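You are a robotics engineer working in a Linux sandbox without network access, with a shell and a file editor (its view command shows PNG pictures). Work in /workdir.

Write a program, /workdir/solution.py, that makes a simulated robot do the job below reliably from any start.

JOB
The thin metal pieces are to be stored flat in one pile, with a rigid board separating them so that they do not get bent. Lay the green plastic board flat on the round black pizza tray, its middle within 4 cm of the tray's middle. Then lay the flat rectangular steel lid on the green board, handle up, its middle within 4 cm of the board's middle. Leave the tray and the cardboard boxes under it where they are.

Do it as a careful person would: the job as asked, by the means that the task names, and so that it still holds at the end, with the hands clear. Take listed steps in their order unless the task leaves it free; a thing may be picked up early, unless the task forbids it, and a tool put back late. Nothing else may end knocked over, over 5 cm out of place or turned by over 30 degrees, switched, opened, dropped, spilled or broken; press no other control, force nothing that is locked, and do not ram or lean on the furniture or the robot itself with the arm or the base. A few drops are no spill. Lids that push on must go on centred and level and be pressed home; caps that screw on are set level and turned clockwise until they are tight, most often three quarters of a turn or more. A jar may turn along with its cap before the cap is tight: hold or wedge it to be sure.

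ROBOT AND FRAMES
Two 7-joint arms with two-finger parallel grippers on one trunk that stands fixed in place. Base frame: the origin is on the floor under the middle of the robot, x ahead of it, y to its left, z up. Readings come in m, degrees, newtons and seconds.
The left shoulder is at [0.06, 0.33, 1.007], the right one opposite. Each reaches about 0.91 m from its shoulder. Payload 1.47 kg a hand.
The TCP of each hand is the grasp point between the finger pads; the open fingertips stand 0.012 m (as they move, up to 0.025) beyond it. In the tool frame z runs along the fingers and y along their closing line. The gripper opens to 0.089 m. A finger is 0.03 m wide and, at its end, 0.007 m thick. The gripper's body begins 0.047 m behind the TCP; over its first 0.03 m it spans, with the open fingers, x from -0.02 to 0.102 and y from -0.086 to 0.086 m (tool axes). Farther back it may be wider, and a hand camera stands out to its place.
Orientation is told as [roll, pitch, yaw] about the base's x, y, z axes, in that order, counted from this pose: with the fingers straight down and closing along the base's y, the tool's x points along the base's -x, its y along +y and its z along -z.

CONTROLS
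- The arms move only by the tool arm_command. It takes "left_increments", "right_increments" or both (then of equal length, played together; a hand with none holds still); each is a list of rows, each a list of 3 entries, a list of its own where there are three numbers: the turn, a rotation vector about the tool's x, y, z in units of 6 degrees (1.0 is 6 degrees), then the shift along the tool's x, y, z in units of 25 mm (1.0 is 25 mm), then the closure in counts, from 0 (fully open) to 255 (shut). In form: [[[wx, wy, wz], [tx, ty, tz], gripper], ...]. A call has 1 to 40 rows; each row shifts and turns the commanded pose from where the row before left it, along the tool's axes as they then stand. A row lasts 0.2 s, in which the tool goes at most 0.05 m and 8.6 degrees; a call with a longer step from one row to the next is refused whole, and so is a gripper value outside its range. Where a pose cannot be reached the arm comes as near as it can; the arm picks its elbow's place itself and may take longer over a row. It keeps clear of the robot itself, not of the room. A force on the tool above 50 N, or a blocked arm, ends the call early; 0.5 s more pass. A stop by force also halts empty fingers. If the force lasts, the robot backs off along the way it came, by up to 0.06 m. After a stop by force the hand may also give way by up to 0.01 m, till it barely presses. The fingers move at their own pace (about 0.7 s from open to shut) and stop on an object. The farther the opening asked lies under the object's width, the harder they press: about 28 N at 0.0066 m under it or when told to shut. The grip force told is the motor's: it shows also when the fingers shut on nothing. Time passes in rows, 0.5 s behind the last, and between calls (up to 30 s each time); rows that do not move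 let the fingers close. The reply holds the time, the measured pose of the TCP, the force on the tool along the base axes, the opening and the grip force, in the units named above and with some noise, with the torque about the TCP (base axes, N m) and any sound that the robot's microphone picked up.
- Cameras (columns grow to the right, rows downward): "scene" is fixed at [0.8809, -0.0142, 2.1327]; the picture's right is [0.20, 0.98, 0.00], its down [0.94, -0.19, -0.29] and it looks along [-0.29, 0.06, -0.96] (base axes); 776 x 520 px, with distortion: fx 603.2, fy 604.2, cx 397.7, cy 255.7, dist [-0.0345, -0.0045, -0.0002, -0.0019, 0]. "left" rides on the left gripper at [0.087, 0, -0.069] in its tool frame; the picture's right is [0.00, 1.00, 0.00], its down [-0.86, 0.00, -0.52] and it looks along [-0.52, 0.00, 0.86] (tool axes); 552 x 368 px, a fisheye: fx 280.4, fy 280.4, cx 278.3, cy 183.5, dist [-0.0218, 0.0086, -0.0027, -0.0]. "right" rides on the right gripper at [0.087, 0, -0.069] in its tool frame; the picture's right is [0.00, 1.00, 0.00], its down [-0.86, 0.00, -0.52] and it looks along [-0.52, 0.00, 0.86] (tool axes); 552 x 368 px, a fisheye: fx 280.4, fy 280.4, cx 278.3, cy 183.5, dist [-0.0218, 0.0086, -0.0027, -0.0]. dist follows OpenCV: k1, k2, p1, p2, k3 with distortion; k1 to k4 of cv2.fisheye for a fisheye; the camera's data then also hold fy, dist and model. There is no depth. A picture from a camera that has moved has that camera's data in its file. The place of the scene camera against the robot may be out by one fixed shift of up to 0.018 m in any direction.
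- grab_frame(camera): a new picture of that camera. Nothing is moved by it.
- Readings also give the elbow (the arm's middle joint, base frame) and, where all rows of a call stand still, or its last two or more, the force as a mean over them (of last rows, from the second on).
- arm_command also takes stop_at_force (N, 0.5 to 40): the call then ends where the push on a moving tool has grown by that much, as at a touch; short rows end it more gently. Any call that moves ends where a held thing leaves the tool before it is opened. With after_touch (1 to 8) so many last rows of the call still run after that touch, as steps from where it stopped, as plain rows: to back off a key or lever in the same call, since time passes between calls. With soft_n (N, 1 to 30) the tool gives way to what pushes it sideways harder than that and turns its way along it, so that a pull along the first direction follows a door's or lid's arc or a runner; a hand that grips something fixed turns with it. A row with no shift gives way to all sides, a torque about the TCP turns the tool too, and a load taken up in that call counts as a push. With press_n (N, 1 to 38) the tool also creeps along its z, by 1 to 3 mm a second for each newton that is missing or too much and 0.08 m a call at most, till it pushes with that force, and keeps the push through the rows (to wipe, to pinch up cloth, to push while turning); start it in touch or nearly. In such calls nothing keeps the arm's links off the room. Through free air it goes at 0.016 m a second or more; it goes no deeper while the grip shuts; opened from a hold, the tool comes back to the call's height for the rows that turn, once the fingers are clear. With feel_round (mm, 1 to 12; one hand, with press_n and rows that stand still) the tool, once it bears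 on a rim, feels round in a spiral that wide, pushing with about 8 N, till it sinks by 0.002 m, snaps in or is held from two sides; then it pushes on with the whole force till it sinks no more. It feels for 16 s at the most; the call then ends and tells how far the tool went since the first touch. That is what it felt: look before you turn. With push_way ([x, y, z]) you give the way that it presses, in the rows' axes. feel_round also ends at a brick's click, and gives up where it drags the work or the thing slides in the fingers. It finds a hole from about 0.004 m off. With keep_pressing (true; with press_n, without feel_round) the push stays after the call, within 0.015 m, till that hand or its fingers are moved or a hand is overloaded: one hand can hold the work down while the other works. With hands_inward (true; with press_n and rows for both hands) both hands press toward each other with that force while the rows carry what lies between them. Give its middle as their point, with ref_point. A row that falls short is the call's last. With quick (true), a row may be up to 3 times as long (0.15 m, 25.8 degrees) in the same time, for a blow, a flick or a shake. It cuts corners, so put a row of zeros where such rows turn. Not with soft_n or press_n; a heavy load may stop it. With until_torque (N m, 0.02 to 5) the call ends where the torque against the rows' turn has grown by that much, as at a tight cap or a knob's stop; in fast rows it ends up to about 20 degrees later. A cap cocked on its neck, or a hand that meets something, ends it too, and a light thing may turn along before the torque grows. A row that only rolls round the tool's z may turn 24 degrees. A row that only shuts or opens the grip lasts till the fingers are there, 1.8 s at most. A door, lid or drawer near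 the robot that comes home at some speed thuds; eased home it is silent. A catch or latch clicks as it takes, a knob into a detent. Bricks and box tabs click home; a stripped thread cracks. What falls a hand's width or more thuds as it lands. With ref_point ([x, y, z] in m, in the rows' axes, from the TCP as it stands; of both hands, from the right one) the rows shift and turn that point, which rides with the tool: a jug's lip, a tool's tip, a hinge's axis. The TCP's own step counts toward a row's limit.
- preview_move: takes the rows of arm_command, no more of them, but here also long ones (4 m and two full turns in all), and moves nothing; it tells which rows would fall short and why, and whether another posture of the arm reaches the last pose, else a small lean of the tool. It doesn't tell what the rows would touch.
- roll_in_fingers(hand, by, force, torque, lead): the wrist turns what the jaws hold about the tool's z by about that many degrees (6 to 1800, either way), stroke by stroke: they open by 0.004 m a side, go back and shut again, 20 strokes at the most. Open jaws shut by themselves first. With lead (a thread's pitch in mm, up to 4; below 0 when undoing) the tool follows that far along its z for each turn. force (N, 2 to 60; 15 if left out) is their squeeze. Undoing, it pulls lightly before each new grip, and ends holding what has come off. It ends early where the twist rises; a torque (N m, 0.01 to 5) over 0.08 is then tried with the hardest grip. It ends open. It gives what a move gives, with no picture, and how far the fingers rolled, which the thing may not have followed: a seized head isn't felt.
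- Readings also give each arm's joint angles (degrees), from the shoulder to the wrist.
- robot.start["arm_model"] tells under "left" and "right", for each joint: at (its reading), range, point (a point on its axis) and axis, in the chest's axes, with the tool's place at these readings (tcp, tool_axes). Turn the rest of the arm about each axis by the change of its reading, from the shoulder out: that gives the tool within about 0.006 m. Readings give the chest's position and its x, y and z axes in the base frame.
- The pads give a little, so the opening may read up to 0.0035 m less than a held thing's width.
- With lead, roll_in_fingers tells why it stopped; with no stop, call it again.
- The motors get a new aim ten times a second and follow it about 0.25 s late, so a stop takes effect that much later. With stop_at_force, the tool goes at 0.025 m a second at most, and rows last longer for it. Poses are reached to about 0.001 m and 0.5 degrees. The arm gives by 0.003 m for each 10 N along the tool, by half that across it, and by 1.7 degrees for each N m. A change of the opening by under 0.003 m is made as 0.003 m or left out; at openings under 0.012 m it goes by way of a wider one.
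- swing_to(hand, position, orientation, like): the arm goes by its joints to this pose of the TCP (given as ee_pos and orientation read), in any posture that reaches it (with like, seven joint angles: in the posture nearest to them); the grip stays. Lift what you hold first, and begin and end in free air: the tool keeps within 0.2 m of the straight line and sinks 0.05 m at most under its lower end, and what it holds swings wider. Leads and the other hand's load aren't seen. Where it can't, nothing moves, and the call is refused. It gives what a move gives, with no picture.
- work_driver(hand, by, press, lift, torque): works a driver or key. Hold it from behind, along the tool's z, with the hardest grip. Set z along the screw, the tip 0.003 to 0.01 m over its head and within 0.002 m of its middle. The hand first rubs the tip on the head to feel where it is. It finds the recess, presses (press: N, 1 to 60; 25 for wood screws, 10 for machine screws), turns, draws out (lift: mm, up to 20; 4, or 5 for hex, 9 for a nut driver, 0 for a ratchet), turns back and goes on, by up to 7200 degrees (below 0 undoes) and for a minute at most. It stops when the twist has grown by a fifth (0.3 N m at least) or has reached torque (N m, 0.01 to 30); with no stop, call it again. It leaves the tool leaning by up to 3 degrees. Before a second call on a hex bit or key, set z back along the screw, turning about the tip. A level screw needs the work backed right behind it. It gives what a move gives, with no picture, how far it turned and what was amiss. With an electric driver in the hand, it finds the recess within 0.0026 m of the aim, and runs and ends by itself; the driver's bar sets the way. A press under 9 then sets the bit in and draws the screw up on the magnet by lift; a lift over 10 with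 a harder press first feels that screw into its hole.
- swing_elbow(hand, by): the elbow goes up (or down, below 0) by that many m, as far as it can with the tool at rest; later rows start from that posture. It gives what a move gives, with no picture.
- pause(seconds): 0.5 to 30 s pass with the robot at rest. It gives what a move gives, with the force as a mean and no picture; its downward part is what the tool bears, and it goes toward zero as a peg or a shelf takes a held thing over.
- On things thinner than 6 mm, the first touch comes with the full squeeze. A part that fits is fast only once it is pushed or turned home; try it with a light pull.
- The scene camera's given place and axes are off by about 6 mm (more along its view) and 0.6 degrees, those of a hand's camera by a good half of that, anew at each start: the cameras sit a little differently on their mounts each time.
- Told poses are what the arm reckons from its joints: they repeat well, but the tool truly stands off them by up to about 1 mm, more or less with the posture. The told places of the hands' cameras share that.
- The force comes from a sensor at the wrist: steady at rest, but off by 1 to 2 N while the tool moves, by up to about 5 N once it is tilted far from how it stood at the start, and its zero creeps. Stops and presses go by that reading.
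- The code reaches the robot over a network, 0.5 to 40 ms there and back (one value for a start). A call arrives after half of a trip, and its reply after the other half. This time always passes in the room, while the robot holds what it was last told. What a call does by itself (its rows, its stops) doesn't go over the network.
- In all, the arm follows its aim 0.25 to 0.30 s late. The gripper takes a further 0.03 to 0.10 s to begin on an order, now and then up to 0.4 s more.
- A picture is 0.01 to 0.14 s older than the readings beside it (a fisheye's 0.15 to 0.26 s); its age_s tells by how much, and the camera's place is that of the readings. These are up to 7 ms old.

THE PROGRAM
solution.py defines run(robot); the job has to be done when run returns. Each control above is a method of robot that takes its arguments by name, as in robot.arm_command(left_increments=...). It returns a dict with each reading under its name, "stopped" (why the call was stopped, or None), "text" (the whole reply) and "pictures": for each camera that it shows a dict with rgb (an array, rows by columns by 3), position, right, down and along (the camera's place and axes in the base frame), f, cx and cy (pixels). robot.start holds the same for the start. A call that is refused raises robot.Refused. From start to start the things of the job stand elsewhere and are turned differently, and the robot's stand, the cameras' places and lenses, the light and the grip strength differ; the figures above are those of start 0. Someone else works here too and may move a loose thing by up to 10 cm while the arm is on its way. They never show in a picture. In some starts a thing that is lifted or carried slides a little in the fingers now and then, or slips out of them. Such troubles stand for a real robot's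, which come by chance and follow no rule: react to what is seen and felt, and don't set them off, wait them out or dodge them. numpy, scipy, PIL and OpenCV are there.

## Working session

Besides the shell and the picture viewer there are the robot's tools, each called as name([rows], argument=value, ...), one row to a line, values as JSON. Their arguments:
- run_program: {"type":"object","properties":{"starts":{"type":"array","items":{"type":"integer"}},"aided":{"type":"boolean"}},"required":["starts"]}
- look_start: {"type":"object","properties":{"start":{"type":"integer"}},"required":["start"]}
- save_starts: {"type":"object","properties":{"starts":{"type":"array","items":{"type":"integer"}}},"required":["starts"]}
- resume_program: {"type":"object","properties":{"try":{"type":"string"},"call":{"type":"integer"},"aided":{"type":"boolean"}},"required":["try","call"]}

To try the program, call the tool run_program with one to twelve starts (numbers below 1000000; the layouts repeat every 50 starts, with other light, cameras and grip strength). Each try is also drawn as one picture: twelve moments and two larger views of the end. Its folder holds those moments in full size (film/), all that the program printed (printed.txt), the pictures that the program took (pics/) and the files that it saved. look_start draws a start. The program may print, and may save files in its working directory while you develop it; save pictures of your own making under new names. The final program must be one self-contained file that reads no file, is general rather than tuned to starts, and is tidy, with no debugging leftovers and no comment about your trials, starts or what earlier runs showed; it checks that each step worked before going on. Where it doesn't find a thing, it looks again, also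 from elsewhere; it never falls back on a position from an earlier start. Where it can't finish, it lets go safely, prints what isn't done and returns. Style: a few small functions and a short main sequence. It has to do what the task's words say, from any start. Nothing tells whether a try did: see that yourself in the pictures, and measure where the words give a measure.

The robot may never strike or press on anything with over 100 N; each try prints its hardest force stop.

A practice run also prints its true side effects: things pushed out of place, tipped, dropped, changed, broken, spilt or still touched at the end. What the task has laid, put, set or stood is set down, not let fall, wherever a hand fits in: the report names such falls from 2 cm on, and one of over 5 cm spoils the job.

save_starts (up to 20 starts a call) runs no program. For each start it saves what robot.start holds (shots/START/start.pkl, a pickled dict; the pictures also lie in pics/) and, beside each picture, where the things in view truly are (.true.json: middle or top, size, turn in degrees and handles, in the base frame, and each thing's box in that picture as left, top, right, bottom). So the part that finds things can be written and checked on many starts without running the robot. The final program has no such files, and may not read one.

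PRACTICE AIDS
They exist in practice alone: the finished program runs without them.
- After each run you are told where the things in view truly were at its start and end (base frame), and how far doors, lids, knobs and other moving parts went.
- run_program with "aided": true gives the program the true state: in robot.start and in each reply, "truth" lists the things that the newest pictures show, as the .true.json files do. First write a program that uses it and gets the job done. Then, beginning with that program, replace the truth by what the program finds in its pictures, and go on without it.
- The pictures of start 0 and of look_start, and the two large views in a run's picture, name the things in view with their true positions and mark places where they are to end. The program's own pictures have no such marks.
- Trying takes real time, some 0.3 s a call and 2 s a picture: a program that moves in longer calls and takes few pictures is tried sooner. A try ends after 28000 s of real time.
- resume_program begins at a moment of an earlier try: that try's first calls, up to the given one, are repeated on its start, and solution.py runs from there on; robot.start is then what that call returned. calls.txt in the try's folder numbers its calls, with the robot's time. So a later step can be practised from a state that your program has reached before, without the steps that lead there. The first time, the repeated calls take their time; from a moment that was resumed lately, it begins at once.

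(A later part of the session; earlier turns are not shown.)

run_program(starts=[61,66,68,70,71,72,74,76,77,79,64,102], aided=true)

```text
start 61: the program ran to its end; ended at 194 s after 111 calls; force stops 0; side effects: none; picture: runs/022_start61/film.png
truly, at the start (base frame, m): prep board middle [0.63, 0.347, 0.989], turned 91.0 degrees; pizza tray middle [0.67, -0.01, 0.969], turned 90.0 degrees; pan lid middle [0.616, -0.383, 0.898], turned -8.0 degrees; pizza box middle [0.67, -0.01, 0.94], turned 90.0 degrees; pizza box middle [0.67, -0.01, 0.9], turned 90.0 degrees
truly, at the end (base frame, m): prep board middle [0.671, -0.006, 0.986], turned 90.0 degrees; pizza tray middle [0.672, -0.01, 0.969], turned 90.0 degrees; pan lid middle [0.679, -0.002, 1.013], turned 0.0 degrees; pizza box middle [0.671, -0.01, 0.94], turned 90.0 degrees; pizza box middle [0.67, -0.01, 0.9], turned 90.0 degrees; small steel pan middle [0.638, 0.35, 0.93], turned 90.0 degrees; cup drawer middle [0.613, 0.07, 0.734], slid to 0.0 (shut 0.0, open 0.32)
truly, parts that move: cup drawer slides from 0 (shut) to 320 (open) mm: 0 at the start, 0 to 0 on the way, 0 at the end; label printer print button slides from 0 (shut) to 4 (open) mm: -0 at the start, -0 to -0 on the way, -0 at the end; label printer roll cover turns from 0 (shut) to 100 (open) degrees: 0 at the start, 0 to 0 on the way, 0 at the end; water urn tap lever turns from 0 (shut) to 60 (open) degrees: 0 at the start, 0 to 0 on the way, 0 at the end; water urn heat dial turns from 180 (shut) to 0 (open) degrees: 180 at the start, 180 to 180 on the way, 180 at the end; garnish drawer slides from 0 (shut) to 320 (open) mm: 0 at the start, 0 to 0 on the way, 0 at the end; radio volume knob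 turns from 0 (shut) to 270 (open) degrees: 0 at the start, 0 to 0 on the way, 0 at the end
Trouble: the fingers closed to 0.0000 m, not to 0.008 m
The board lies on the tray and the lid on the board.

start 66: the program ran to its end; ended at 151 s after 92 calls; force stops 0; side effects: none; picture: runs/022_start66/film.png
truly, at the start (base frame, m): prep board middle [0.63, 0.247, 0.989], turned 91.0 degrees; pizza tray middle [0.67, -0.11, 0.969], turned 90.0 degrees; pan lid middle [0.596, -0.478, 0.898], turned 157.0 degrees; label scale tare button middle [0.686, 0.64, 0.944], slid to -0.0 (shut 0.0, open 0.002)
truly, at the end (base frame, m): prep board middle [0.674, -0.107, 0.986], turned 90.0 degrees; pizza tray middle [0.672, -0.11, 0.969], turned 90.0 degrees; pan lid middle [0.683, -0.109, 1.013], turned -179.0 degrees; pizza box middle [0.671, -0.11, 0.94], turned 90.0 degrees; pizza box middle [0.67, -0.11, 0.9], turned 90.0 degrees; small steel pan middle [0.638, 0.25, 0.93], turned 90.0 degrees; cup drawer middle [0.613, -0.03, 0.734], slid to 0.0 (shut 0.0, open 0.32)
truly, parts that move: label scale tare button slides from 0 (shut) to 2 (open) mm: -0 at the start, -0 to -0 on the way, -0 at the end; label printer print button slides from 0 (shut) to 4 (open) mm: -0 at the start, -0 to -0 on the way, -0 at the end; cup drawer slides from 0 (shut) to 320 (open) mm: 0 at the start, 0 to 0 on the way, 0 at the end; label printer roll cover turns from 0 (shut) to 100 (open) degrees: 0 at the start, 0 to 0 on the way, 0 at the end; ramekin drawer slides from 0 (shut) to 320 (open) mm: 0 at the start, 0 to 0 on the way, 0 at the end; water urn tap lever turns from 0 (shut) to 60 (open) degrees: 0 at the start, 0 to 0 on the way,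 0 at the end; water urn heat dial turns from 180 (shut) to 0 (open) degrees: 180 at the start, 180 to 180 on the way, 180 at the end; garnish drawer slides from 0 (shut) to 320 (open) mm: 0 at the start, 0 to 0 on the way, 0 at the end
The board lies on the tray and the lid on the board.

start 68: the program ran to its end; ended at 160 s after 92 calls; force stops 0; side effects: none; picture: runs/022_start68/film.png
truly, at the start (base frame, m): prep board middle [0.631, 0.297, 0.989], turned 91.0 degrees; pizza tray middle [0.67, -0.06, 0.969], turned 90.0 degrees; pan lid middle [0.596, -0.453, 0.898], turned 85.0 degrees; label scale tare button middle [0.686, 0.69, 0.944], slid to -0.0 (shut 0.0, open 0.002); pizza box middle [0.67, -0.06, 0.94], turned 90.0 degrees
truly, at the end (base frame, m): prep board middle [0.673, -0.057, 0.986], turned 90.0 degrees; pizza tray middle [0.672, -0.06, 0.969], turned 90.0 degrees; pan lid middle [0.677, -0.06, 1.013], turned -179.0 degrees; pizza box middle [0.671, -0.06, 0.94], turned 90.0 degrees; pizza box middle [0.67, -0.06, 0.9], turned 90.0 degrees; small steel pan middle [0.638, 0.3, 0.93], turned 90.0 degrees; cup drawer middle [0.613, 0.02, 0.734], slid to 0.0 (shut 0.0, open 0.32)
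truly, parts that move: label scale tare button slides from 0 (shut) to 2 (open) mm: -0 at the start, -0 to -0 on the way, -0 at the end; cup drawer slides from 0 (shut) to 320 (open) mm: 0 at the start, 0 to 0 on the way, 0 at the end; label printer roll cover turns from 0 (shut) to 100 (open) degrees: 0 at the start, 0 to 0 on the way, 0 at the end; ramekin drawer slides from 0 (shut) to 320 (open) mm: 0 at the start, 0 to 0 on the way, 0 at the end; label printer print button slides from 0 (shut) to 4 (open) mm: -0 at the start, -0 to -0 on the way, -0 at the end; water urn tap lever turns from 0 (shut) to 60 (open) degrees: 0 at the start, 0 to 0 on the way, 0 at the end; water urn heat dial turns from 180 (shut) to 0 (open) degrees: 180 at the start, 180 to 180 on the way, 180 at the end; garnish drawer slides from 0 (shut) to 320 (open) mm: 0 at the start, 0 to 0 on the way, 0 at the end
The board lies on the tray and the lid on the board.

start 70: the program ran to its end; ended at 185 s after 111 calls; force stops 0; side effects: none; picture: runs/022_start70/film.png
truly, at the start (base frame, m): prep board middle [0.631, 0.297, 0.989], turned 91.0 degrees; pizza tray middle [0.67, -0.06, 0.969], turned 90.0 degrees; pan lid middle [0.616, -0.423, 0.898], turned 81.0 degrees; pizza box middle [0.67, -0.06, 0.94], turned 90.0 degrees; label scale tare button middle [0.686, 0.69, 0.944], slid to -0.0 (shut 0.0, open 0.002)
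truly, at the end (base frame, m): prep board middle [0.668, -0.059, 0.986], turned 90.0 degrees; pizza tray middle [0.671, -0.06, 0.969], turned 90.0 degrees; pan lid middle [0.673, -0.054, 1.013], turned -180.0 degrees; pizza box middle [0.671, -0.06, 0.94], turned 90.0 degrees; pizza box middle [0.67, -0.06, 0.9], turned 90.0 degrees; small steel pan middle [0.638, 0.3, 0.93], turned 90.0 degrees; cup drawer middle [0.613, 0.02, 0.734], slid to 0.0 (shut 0.0, open 0.32); water urn tap lever middle [0.815, -0.37, 1.053], turned to 0.0 degrees (shut 0.0, open 60.0)
truly, parts that move: label scale tare button slides from 0 (shut) to 2 (open) mm: -0 at the start, -0 to -0 on the way, -0 at the end; label printer print button slides from 0 (shut) to 4 (open) mm: -0 at the start, -0 to -0 on the way, -0 at the end; cup drawer slides from 0 (shut) to 320 (open) mm: 0 at the start, 0 to 0 on the way, 0 at the end; label printer roll cover turns from 0 (shut) to 100 (open) degrees: 0 at the start, 0 to 0 on the way, 0 at the end; ramekin drawer slides from 0 (shut) to 320 (open) mm: 0 at the start, 0 to 0 on the way, 0 at the end; water urn tap lever turns from 0 (shut) to 60 (open) degrees: 0 at the start, 0 to 0 on the way, 0 at the end; water urn heat dial turns from 180 (shut) to 0 (open) degrees: 180 at the start, 180 to 180 on the way, 180 at the end; garnish drawer slides from 0 (shut) to 320 (open) mm: 0 at the start, 0 to 0 on the way, 0 at the end
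Trouble: the fingers closed to 0.0000 m, not to 0.008 m
The board lies on the tray and the lid on the board.

start 71: the program ran to its end; ended at 154 s after 92 calls; force stops 0; side effects: none; picture: runs/022_start71/film.png
truly, at the start (base frame, m): prep board middle [0.63, 0.297, 0.989], turned 91.0 degrees; pizza tray middle [0.67, -0.06, 0.969], turned 90.0 degrees; pan lid middle [0.603, -0.456, 0.898], turned 147.0 degrees; pizza box middle [0.67, -0.06, 0.94], turned 90.0 degrees; pizza box middle [0.67, -0.06, 0.9], turned 90.0 degrees; small steel pan middle [0.638, 0.3, 0.93], turned 90.0 degrees
truly, at the end (base frame, m): prep board middle [0.663, -0.059, 0.986], turned 90.0 degrees; pizza tray middle [0.672, -0.06, 0.969], turned 90.0 degrees; pan lid middle [0.659, -0.067, 1.013], turned -180.0 degrees; pizza box middle [0.671, -0.06, 0.94], turned 90.0 degrees; pizza box middle [0.67, -0.06, 0.9], turned 90.0 degrees; small steel pan middle [0.638, 0.3, 0.93], turned 90.0 degrees; cup drawer middle [0.613, 0.02, 0.734], slid to 0.0 (shut 0.0, open 0.32); water urn tap lever middle [0.815, -0.37, 1.053], turned to 0.0 degrees (shut 0.0, open 60.0)
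truly, parts that move: label printer print button slides from 0 (shut) to 4 (open) mm: -0 at the start, -0 to -0 on the way, -0 at the end; cup drawer slides from 0 (shut) to 320 (open) mm: 0 at the start, 0 to 0 on the way, 0 at the end; label printer roll cover turns from 0 (shut) to 100 (open) degrees: 0 at the start, 0 to 0 on the way, 0 at the end; label scale tare button slides from 0 (shut) to 2 (open) mm: -0 at the start, -0 to -0 on the way, -0 at the end; ramekin drawer slides from 0 (shut) to 320 (open) mm: 0 at the start, 0 to 0 on the way, 0 at the end; water urn tap lever turns from 0 (shut) to 60 (open) degrees: 0 at the start, 0 to 0 on the way, 0 at the end; water urn heat dial turns from 180 (shut) to 0 (open) degrees: 180 at the start, 180 to 180 on the way, 180 at the end; garnish drawer slides from 0 (shut) to 320 (open) mm: 0 at the start, 0 to 0 on the way, 0 at the end
The board lies on the tray and the lid on the board.

start 72: the program ran to its end; ended at 159 s after 92 calls; force stops 0; side effects: none; picture: runs/022_start72/film.png
truly, at the start (base frame, m): prep board middle [0.68, 0.297, 0.989], turned 91.0 degrees; pizza tray middle [0.72, -0.06, 0.969], turned 90.0 degrees; pan lid middle [0.639, -0.427, 0.898], turned -177.0 degrees; pizza box middle [0.72, -0.06, 0.94], turned 90.0 degrees
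truly, at the end (base frame, m): prep board middle [0.716, -0.056, 0.986], turned 90.0 degrees; pizza tray middle [0.721, -0.06, 0.969], turned 90.0 degrees; pan lid middle [0.715, -0.062, 1.013], turned -179.0 degrees; pizza box middle [0.721, -0.06, 0.94], turned 90.0 degrees; pizza box middle [0.72, -0.06, 0.9], turned 90.0 degrees; small steel pan middle [0.688, 0.3, 0.93], turned 90.0 degrees; cup drawer middle [0.663, 0.02, 0.734], slid to 0.0 (shut 0.0, open 0.32)
truly, parts that move: label printer print button slides from 0 (shut) to 4 (open) mm: -0 at the start, -0 to -0 on the way, -0 at the end; cup drawer slides from 0 (shut) to 320 (open) mm: 0 at the start, 0 to 0 on the way, 0 at the end; label printer roll cover turns from 0 (shut) to 100 (open) degrees: 0 at the start, 0 to 0 on the way, 0 at the end; label scale tare button slides from 0 (shut) to 2 (open) mm: -0 at the start, -0 to -0 on the way, -0 at the end; ramekin drawer slides from 0 (shut) to 320 (open) mm: 0 at the start, 0 to 0 on the way, 0 at the end; water urn tap lever turns from 0 (shut) to 60 (open) degrees: 0 at the start, 0 to 0 on the way, 0 at the end; water urn heat dial turns from 180 (shut) to 0 (open) degrees: 180 at the start, 180 to 180 on the way, 180 at the end; garnish drawer slides from 0 (shut) to 320 (open) mm: 0 at the start, 0 to 0 on the way, 0 at the end
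The board lies on the tray and the lid on the board.

start 74: the program ran to its end; ended at 155 s after 92 calls; force stops 0; side effects: none; picture: runs/022_start74/film.png
truly, at the start (base frame, m): prep board middle [0.631, 0.297, 0.989], turned 91.0 degrees; pizza tray middle [0.67, -0.06, 0.969], turned 90.0 degrees; pan lid middle [0.611, -0.417, 0.898], turned 51.0 degrees; pizza box middle [0.67, -0.06, 0.94], turned 90.0 degrees; label scale tare button middle [0.686, 0.69, 0.944], slid to -0.0 (shut 0.0, open 0.002); pizza box middle [0.67, -0.06, 0.9], turned 90.0 degrees
truly, at the end (base frame, m): prep board middle [0.671, -0.058, 0.986], turned 90.0 degrees; pizza tray middle [0.672, -0.06, 0.969], turned 90.0 degrees; pan lid middle [0.679, -0.056, 1.013], turned 0.0 degrees; pizza box middle [0.671, -0.06, 0.94], turned 90.0 degrees; pizza box middle [0.67, -0.06, 0.9], turned 90.0 degrees; small steel pan middle [0.638, 0.3, 0.93], turned 90.0 degrees; cup drawer middle [0.613, 0.02, 0.734], slid to 0.0 (shut 0.0, open 0.32)
truly, parts that move: label scale tare button slides from 0 (shut) to 2 (open) mm: -0 at the start, -0 to -0 on the way, -0 at the end; cup drawer slides from 0 (shut) to 320 (open) mm: 0 at the start, 0 to 0 on the way, 0 at the end; label printer roll cover turns from 0 (shut) to 100 (open) degrees: 0 at the start, 0 to 0 on the way, 0 at the end; ramekin drawer slides from 0 (shut) to 320 (open) mm: 0 at the start, 0 to 0 on the way, 0 at the end; label printer print button slides from 0 (shut) to 4 (open) mm: -0 at the start, -0 to -0 on the way, -0 at the end; water urn tap lever turns from 0 (shut) to 60 (open) degrees: 0 at the start, 0 to 0 on the way, 0 at the end; water urn heat dial turns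 from 180 (shut) to 0 (open) degrees: 180 at the start, 180 to 180 on the way, 180 at the end; garnish drawer slides from 0 (shut) to 320 (open) mm: 0 at the start, 0 to 0 on the way, 0 at the end
The board lies on the tray and the lid on the board.

start 76: the program ran to its end; ended at 157 s after 92 calls; force stops 0; side effects: none; picture: runs/022_start76/film.png
truly, at the start (base frame, m): prep board middle [0.63, 0.297, 0.989], turned 91.0 degrees; pizza tray middle [0.67, -0.06, 0.969], turned 90.0 degrees; pan lid middle [0.68, -0.408, 0.898], turned 8.0 degrees; pizza box middle [0.67, -0.06, 0.94], turned 90.0 degrees; label scale tare button middle [0.686, 0.69, 0.944], slid to -0.0 (shut 0.0, open 0.002); pizza box middle [0.67, -0.06, 0.9], turned 90.0 degrees
truly, at the end (base frame, m): prep board middle [0.664, -0.056, 0.986], turned 90.0 degrees; pizza tray middle [0.672, -0.06, 0.969], turned 90.0 degrees; pan lid middle [0.662, -0.057, 1.013], turned -1.0 degrees; pizza box middle [0.671, -0.06, 0.94], turned 90.0 degrees; pizza box middle [0.67, -0.06, 0.9], turned 90.0 degrees; small steel pan middle [0.638, 0.3, 0.93], turned 90.0 degrees; cup drawer middle [0.613, 0.02, 0.734], slid to 0.0 (shut 0.0, open 0.32)
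truly, parts that move: label scale tare button slides from 0 (shut) to 2 (open) mm: -0 at the start, -0 to -0 on the way, -0 at the end; cup drawer slides from 0 (shut) to 320 (open) mm: 0 at the start, 0 to 0 on the way, 0 at the end; label printer roll cover turns from 0 (shut) to 100 (open) degrees: 0 at the start, 0 to 0 on the way, 0 at the end; ramekin drawer slides from 0 (shut) to 320 (open) mm: 0 at the start, 0 to 0 on the way, 0 at the end; label printer print button slides from 0 (shut) to 4 (open) mm: -0 at the start, -0 to -0 on the way, -0 at the end; water urn tap lever turns from 0 (shut) to 60 (open) degrees: 0 at the start, 0 to 0 on the way, 0 at the end; water urn heat dial turns from 180 (shut) to 0 (open) degrees: 180 at the start, 180 to 180 on the way, 180 at the end; garnish drawer slides from 0 (shut) to 320 (open) mm: 0 at the start, 0 to 0 on the way, 0 at the end
The board lies on the tray and the lid on the board.

start 77: the program ran to its end; ended at 149 s after 92 calls; force stops 0; side effects: none; picture: runs/022_start77/film.png
truly, at the start (base frame, m): prep board middle [0.63, 0.247, 0.989], turned 91.0 degrees; pizza tray middle [0.67, -0.11, 0.969], turned 90.0 degrees; pan lid middle [0.586, -0.498, 0.898], turned -6.0 degrees; pizza box middle [0.67, -0.11, 0.94], turned 90.0 degrees; pizza box middle [0.67, -0.11, 0.9], turned 90.0 degrees
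truly, at the end (base frame, m): prep board middle [0.671, -0.108, 0.986], turned 90.0 degrees; pizza tray middle [0.671, -0.11, 0.969], turned 90.0 degrees; pan lid middle [0.68, -0.113, 1.013], turned -1.0 degrees; pizza box middle [0.671, -0.11, 0.94], turned 90.0 degrees; pizza box middle [0.67, -0.11, 0.9], turned 90.0 degrees; small steel pan middle [0.638, 0.25, 0.93], turned 90.0 degrees; cup drawer middle [0.613, -0.03, 0.734], slid to 0.0 (shut 0.0, open 0.32); water urn tap lever middle [0.815, -0.42, 1.053], turned to 0.0 degrees (shut 0.0, open 60.0)
truly, parts that move: cup drawer slides from 0 (shut) to 320 (open) mm: 0 at the start, 0 to 0 on the way, 0 at the end; label printer roll cover turns from 0 (shut) to 100 (open) degrees: 0 at the start, 0 to 0 on the way, 0 at the end; label scale tare button slides from 0 (shut) to 2 (open) mm: -0 at the start, -0 to -0 on the way, -0 at the end; ramekin drawer slides from 0 (shut) to 320 (open) mm: 0 at the start, 0 to 0 on the way, 0 at the end; label printer print button slides from 0 (shut) to 4 (open) mm: -0 at the start, -0 to -0 on the way, -0 at the end; water urn heat dial turns from 180 (shut) to 0 (open) degrees: 180 at the start, 180 to 180 on the way, 180 at the end; water urn tap lever turns from 0 (shut) to 60 (open) degrees: 0 at the start, 0 to 0 on the way, 0 at the end; garnish drawer slides from 0 (shut) to 320 (open) mm: 0 at the start, 0 to 0 on the way, 0 at the end
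The board lies on the tray and the lid on the board.

start 79: the program ran to its end; ended at 193 s after 114 calls; force stops 0; side effects: none; picture: runs/022_start79/film.png
truly, at the start (base frame, m): prep board middle [0.631, 0.347, 0.989], turned 91.0 degrees; pizza tray middle [0.67, -0.01, 0.969], turned 90.0 degrees; pan lid middle [0.603, -0.35, 0.898], turned 91.0 degrees; label scale tare button middle [0.686, 0.74, 0.944], slid to -0.0 (shut 0.0, open 0.002)
truly, at the end (base frame, m): prep board middle [0.674, -0.008, 0.986], turned 90.0 degrees; pizza tray middle [0.671, -0.01, 0.969], turned 90.0 degrees; pan lid middle [0.681, -0.001, 1.013], turned -179.0 degrees; pizza box middle [0.671, -0.01, 0.94], turned 90.0 degrees; pizza box middle [0.67, -0.01, 0.9], turned 90.0 degrees; small steel pan middle [0.638, 0.35, 0.93], turned 90.0 degrees; cup drawer middle [0.613, 0.07, 0.734], slid to 0.0 (shut 0.0, open 0.32)
truly, parts that move: label scale tare button slides from 0 (shut) to 2 (open) mm: -0 at the start, -0 to -0 on the way, -0 at the end; cup drawer slides from 0 (shut) to 320 (open) mm: 0 at the start, 0 to 0 on the way, 0 at the end; label printer roll cover turns from 0 (shut) to 100 (open) degrees: 0 at the start, 0 to 0 on the way, 0 at the end; label printer print button slides from 0 (shut) to 4 (open) mm: -0 at the start, -0 to -0 on the way, -0 at the end; water urn tap lever turns from 0 (shut) to 60 (open) degrees: 0 at the start, 0 to 0 on the way, 0 at the end; water urn heat dial turns from 180 (shut) to 0 (open) degrees: 180 at the start, 180 to 180 on the way, 180 at the end; garnish drawer slides from 0 (shut) to 320 (open) mm: 0 at the start, 0 to 0 on the way, 0 at the end
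Trouble: the fingers closed to 0.0133 m, not to 0.008 m
The board lies on the tray and the lid on the board.

start 64: the program ran to its end; ended at 154 s after 92 calls; force stops 0; side effects: none; picture: runs/022_start64/film.png
truly, at the start (base frame, m): prep board middle [0.631, 0.297, 0.989], turned 91.0 degrees; pizza tray middle [0.67, -0.06, 0.969], turned 90.0 degrees; pan lid middle [0.623, -0.446, 0.898], turned 33.0 degrees; small steel pan middle [0.638, 0.3, 0.93], turned 90.0 degrees
truly, at the end (base frame, m): prep board middle [0.667, -0.06, 0.986], turned 90.0 degrees; pizza tray middle [0.671, -0.06, 0.969], turned 90.0 degrees; pan lid middle [0.668, -0.067, 1.013], turned -1.0 degrees; pizza box middle [0.671, -0.06, 0.94], turned 90.0 degrees; pizza box middle [0.67, -0.06, 0.9], turned 90.0 degrees; small steel pan middle [0.638, 0.3, 0.93], turned 90.0 degrees; cup drawer middle [0.613, 0.02, 0.734], slid to 0.0 (shut 0.0, open 0.32); water urn tap lever middle [0.815, -0.37, 1.053], turned to 0.0 degrees (shut 0.0, open 60.0)
truly, parts that move: cup drawer slides from 0 (shut) to 320 (open) mm: 0 at the start, 0 to 0 on the way, 0 at the end; label printer roll cover turns from 0 (shut) to 100 (open) degrees: 0 at the start, 0 to 0 on the way, 0 at the end; label scale tare button slides from 0 (shut) to 2 (open) mm: -0 at the start, -0 to -0 on the way, -0 at the end; ramekin drawer slides from 0 (shut) to 320 (open) mm: 0 at the start, 0 to 0 on the way, 0 at the end; label printer print button slides from 0 (shut) to 4 (open) mm: -0 at the start, -0 to -0 on the way, -0 at the end; water urn tap lever turns from 0 (shut) to 60 (open) degrees: 0 at the start, 0 to 0 on the way, 0 at the end; water urn heat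 dial turns from 180 (shut) to 0 (open) degrees: 180 at the start, 180 to 180 on the way, 180 at the end; garnish drawer slides from 0 (shut) to 320 (open) mm: 0 at the start, 0 to 0 on the way, 0 at the end
The board lies on the tray and the lid on the board.

start 102: the program ran to its end; ended at 190 s after 111 calls; force stops 0; side effects: none; picture: runs/022_start102/film.png
truly, at the start (base frame, m): prep board middle [0.681, 0.297, 0.989], turned 91.0 degrees; pizza tray middle [0.72, -0.06, 0.969], turned 90.0 degrees; pan lid middle [0.638, -0.4, 0.898], turned 1.0 degrees; pizza box middle [0.72, -0.06, 0.94], turned 90.0 degrees; pizza box middle [0.72, -0.06, 0.9], turned 90.0 degrees
truly, at the end (base frame, m): prep board middle [0.722, -0.057, 0.986], turned 90.0 degrees; pizza tray middle [0.722, -0.06, 0.969], turned 90.0 degrees; pan lid middle [0.727, -0.073, 1.013], turned 0.0 degrees; pizza box middle [0.721, -0.06, 0.94], turned 90.0 degrees; pizza box middle [0.72, -0.06, 0.9], turned 90.0 degrees; small steel pan middle [0.688, 0.3, 0.93], turned 90.0 degrees; cup drawer middle [0.663, 0.02, 0.734], slid to 0.0 (shut 0.0, open 0.32)
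truly, parts that move: label printer print button slides from 0 (shut) to 4 (open) mm: -0 at the start, -0 to -0 on the way, -0 at the end; cup drawer slides from 0 (shut) to 320 (open) mm: 0 at the start, 0 to 0 on the way, 0 at the end; label printer roll cover turns from 0 (shut) to 100 (open) degrees: 0 at the start, 0 to 0 on the way, 0 at the end; label scale tare button slides from 0 (shut) to 2 (open) mm: -0 at the start, -0 to -0 on the way, -0 at the end; water urn tap lever turns from 0 (shut) to 60 (open) degrees: 0 at the start, 0 to 0 on the way, 0 at the end; water urn heat dial turns from 180 (shut) to 0 (open) degrees: 180 at the start, 180 to 180 on the way, 180 at the end; garnish drawer slides from 0 (shut) to 320 (open) mm: 0 at the start, 0 to 0 on the way, 0 at the end
Trouble: the fingers closed to 0.0000 m, not to 0.008 m
The board lies on the tray and the lid on the board.
```

```bash
cd /workdir/dev; ls; cat mk.sh; wc -l head.py arm.py see.py job.py; cat head.py arm.py
```

```text
arm.py
blind.py
collect.py
deep.py
devlog.py
drop.py
e1.py
e2.py
e3.py
e4.py
e5.py
e5job.py
e6.py
e7.py
far.py
head.py
job.py
job_v1.py
k2.py
k3.py
k4.py
k5.py
k6.py
kin.py
lg.py
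lib0.py
lib1.py
logw.py
mk.sh
mont.py
see.py
see_multi.py
sees.py
sway.py
t1.py
t2.py
t3.py
tilt.py
tr.py
v1.py
v2.py
v3.py
v4.py
v5.py
#!/bin/sh
cd /workdir/dev; cat head.py arm.py see.py job.py "$@" > ../solution.py; python -m pyflakes ../solution.py 2>/dev/null | head; python -c "import ast;ast.parse(open('../solution.py').read())"
   72 head.py
  100 arm.py
  210 see.py
  258 job.py
  640 total
"""Lay the green board on the pizza tray, then lay the steel lid on the board."""
from collections import namedtuple

import cv2
import numpy as np
from scipy.ndimage import map_coordinates
from scipy.optimize import minimize
from scipy.spatial.transform import Rotation

# Sizes of the things, in m.
BOARD_LENGTH, BOARD_WIDTH, BOARD_THICKNESS = 0.34, 0.25, 0.018
LID_LENGTH, LID_WIDTH, LID_THICKNESS = 0.316, 0.177, 0.005
BAR_LENGTH, BAR_HEIGHT, BAR_THICKNESS = 0.07, 0.026, 0.008
TRAY_RADIUS = 0.15
RIM_OVER_COUNTER = 0.098

# The robot.
FULL_GAP, FINGER_WIDTH = 0.089, 0.03
SHOULDER = {"left": np.array([0.06, 0.33, 1.007]), "right": np.array([0.06, -0.33, 1.007])}
FINGERS_DOWN = np.diag([-1.0, 1.0, -1.0])
CAMERA_AT = np.array([0.087, 0.0, -0.069])
CAMERA_AXES = np.array([[0.0, 1.0, 0.0], [-0.856, 0.0, -0.517], [-0.517, 0.0, 0.856]])
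AHEAD, LEFT, UP = np.eye(3)

# The way of working.
WORK_AREA = np.array([0.65, 0.0, 0.99])  # the middle of the region that is searched first
CARRY_HEIGHT = 0.04  # the board is carried this far over its support
OVERHANG = 0.09  # the board is laid this far short of the tray's middle, then pushed home
LANE = 0.08  # the lid travels at least this far short of it, clear of what stands behind
LEAN = 22  # degrees that the wrist leans over the lid's bar
TRIES = 8

# The middle of a thing's top face, and its axes (columns: along its length, across it, up).
Place = namedtuple("Place", "at axes")


class Trouble(Exception):
    """A step did not work."""


def heading(degrees):
    return np.array([np.cos(np.radians(degrees)), np.sin(np.radians(degrees)), 0.0])


def bearing(vector):
    return np.degrees(np.arctan2(vector[1], vector[0]))


def wrap(degrees, period=360):
    return (degrees + period / 2) % period - period / 2


def turned(degrees, axis=UP):
    return Rotation.from_rotvec(np.radians(degrees) * axis).as_matrix()


def apart(a, b):
    return np.linalg.norm((a - b)[:2])


def at_height(point, z):
    return np.r_[point[:2], z]


def level(point):
    return Place(np.array(point), np.eye(3))


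def slopes(place):
    return place.axes[2, 2] < 0.9999


# ---------------------------------------------------------------- the arms

class Arm:
    """One arm, moved to poses given in the base frame."""

    def __init__(self, robot, hand):
        self.robot, self.hand, self.state = robot, hand, robot.start
        self.closure = 0

    def read(self, name):
        return np.array(self.state[f"{self.hand}_{name}"])

    @property
    def at(self):
        return self.read("ee_pos")

    @property
    def axes(self):
        return Rotation.from_euler("xyz", self.read("orientation"), degrees=True).as_matrix() @ FINGERS_DOWN

    @property
    def gap(self):
        return float(self.read("finger_gap"))

    def rows(self, path, step):
        """Rows that lead in straight lines through the (position, axes) pairs of the path."""
        rows, at, axes = [], self.at, self.axes
        for goal, goal_axes in path:
            turn = Rotation.from_matrix(axes.T @ goal_axes).as_rotvec(degrees=True)
            count = int(max(np.linalg.norm(goal - at) / step, np.linalg.norm(turn) / (250 * step))) + 1
            for k in range(count):
                now = axes @ Rotation.from_rotvec(turn * k / count, degrees=True).as_matrix()
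                shift = now.T @ (goal - at) / count
                rows.append([(turn / count / 6).tolist(), (shift / 0.025).tolist(), self.closure])
            at, axes = goal, goal_axes
        return rows

    def play(self, rows, **options):
        for first in range(0, len(rows), 40):
            self.state = self.robot.arm_command(**{f"{self.hand}_increments": rows[first:first + 40]}, **options)
            if self.state["stopped"]:
                break
        return self.state["stopped"]

    def reaches(self, path):
        reply = self.robot.preview_move(**{f"{self.hand}_increments": self.rows(path, 0.1)[:40]})
        return "every row is in reach" in reply["text"]

    def move(self, at, axes, step=0.025, guard=None):
        """Go straight to a pose; with a guard (N), a push of that size on the way is a fault."""
        stopped = self.play(self.rows([(at, axes)], step), **({"stop_at_force": guard} if guard else {}))
        off = np.degrees(Rotation.from_matrix(self.axes.T @ axes).magnitude())
        if stopped or np.linalg.norm(self.at - at) > 0.008 or off > 4:
            raise Trouble(f"the {self.hand} hand did not get to {at.round(3)}: {stopped or 'out of reach'}")

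    def touch(self, at, axes, force):
        """Creep toward a pose until the tool meets something; tells whether it did."""
        return bool(self.play(self.rows([(at, axes)], 0.002), stop_at_force=force))

    def swing(self, at, axes, like):
        angles = Rotation.from_matrix(axes @ FINGERS_DOWN).as_euler("xyz", degrees=True)
        try:
            self.state = self.robot.swing_to(hand=self.hand, position=at.tolist(), orientation=angles.tolist(),
                                             like=[float(q) for q in like])
        except self.robot.Refused as refusal:
            raise Trouble(f"the {self.hand} arm cannot swing to {at.round(3)}: {refusal}")
        if self.state["stopped"]:
            raise Trouble(f"the {self.hand} arm's swing was stopped: {self.state['stopped']}")

    def set_gap(self, gap):
        self.closure = int(round(255 * (1 - gap / FULL_GAP)))
        self.play([[[0, 0, 0], [0, 0, 0], self.closure]])

    def load(self):
        """The downward force on the tool at rest."""
        self.state = self.robot.pause(seconds=0.6)
        return -float(self.read("force")[2])

    def holds(self):
        self.load()
        return self.closure == 255 and self.gap > 0.003

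    def lift(self, thickness, height, weight):
        """Grip a thing of that thickness, raise it and feel that at least that weight (N) came along."""
        empty = self.load()
        self.set_gap(0)
        if abs(self.gap - thickness) > 0.004:
            raise Trouble(f"the fingers closed to {self.gap:.4f} m, not to {thickness} m")
        self.move(self.at + height * UP, self.axes, step=0.004)
        if self.load() - empty < weight:
            raise Trouble("nothing came up with the hand")

    def set_down(self, depth, force):
        """Lower the held thing till it rests, then open a little; tells whether it was set down so."""
        rests = self.touch(self.at - depth * UP, self.axes, force) and self.holds()
        if rests:
            self.set_gap(self.gap + 0.014)
        return rests
```

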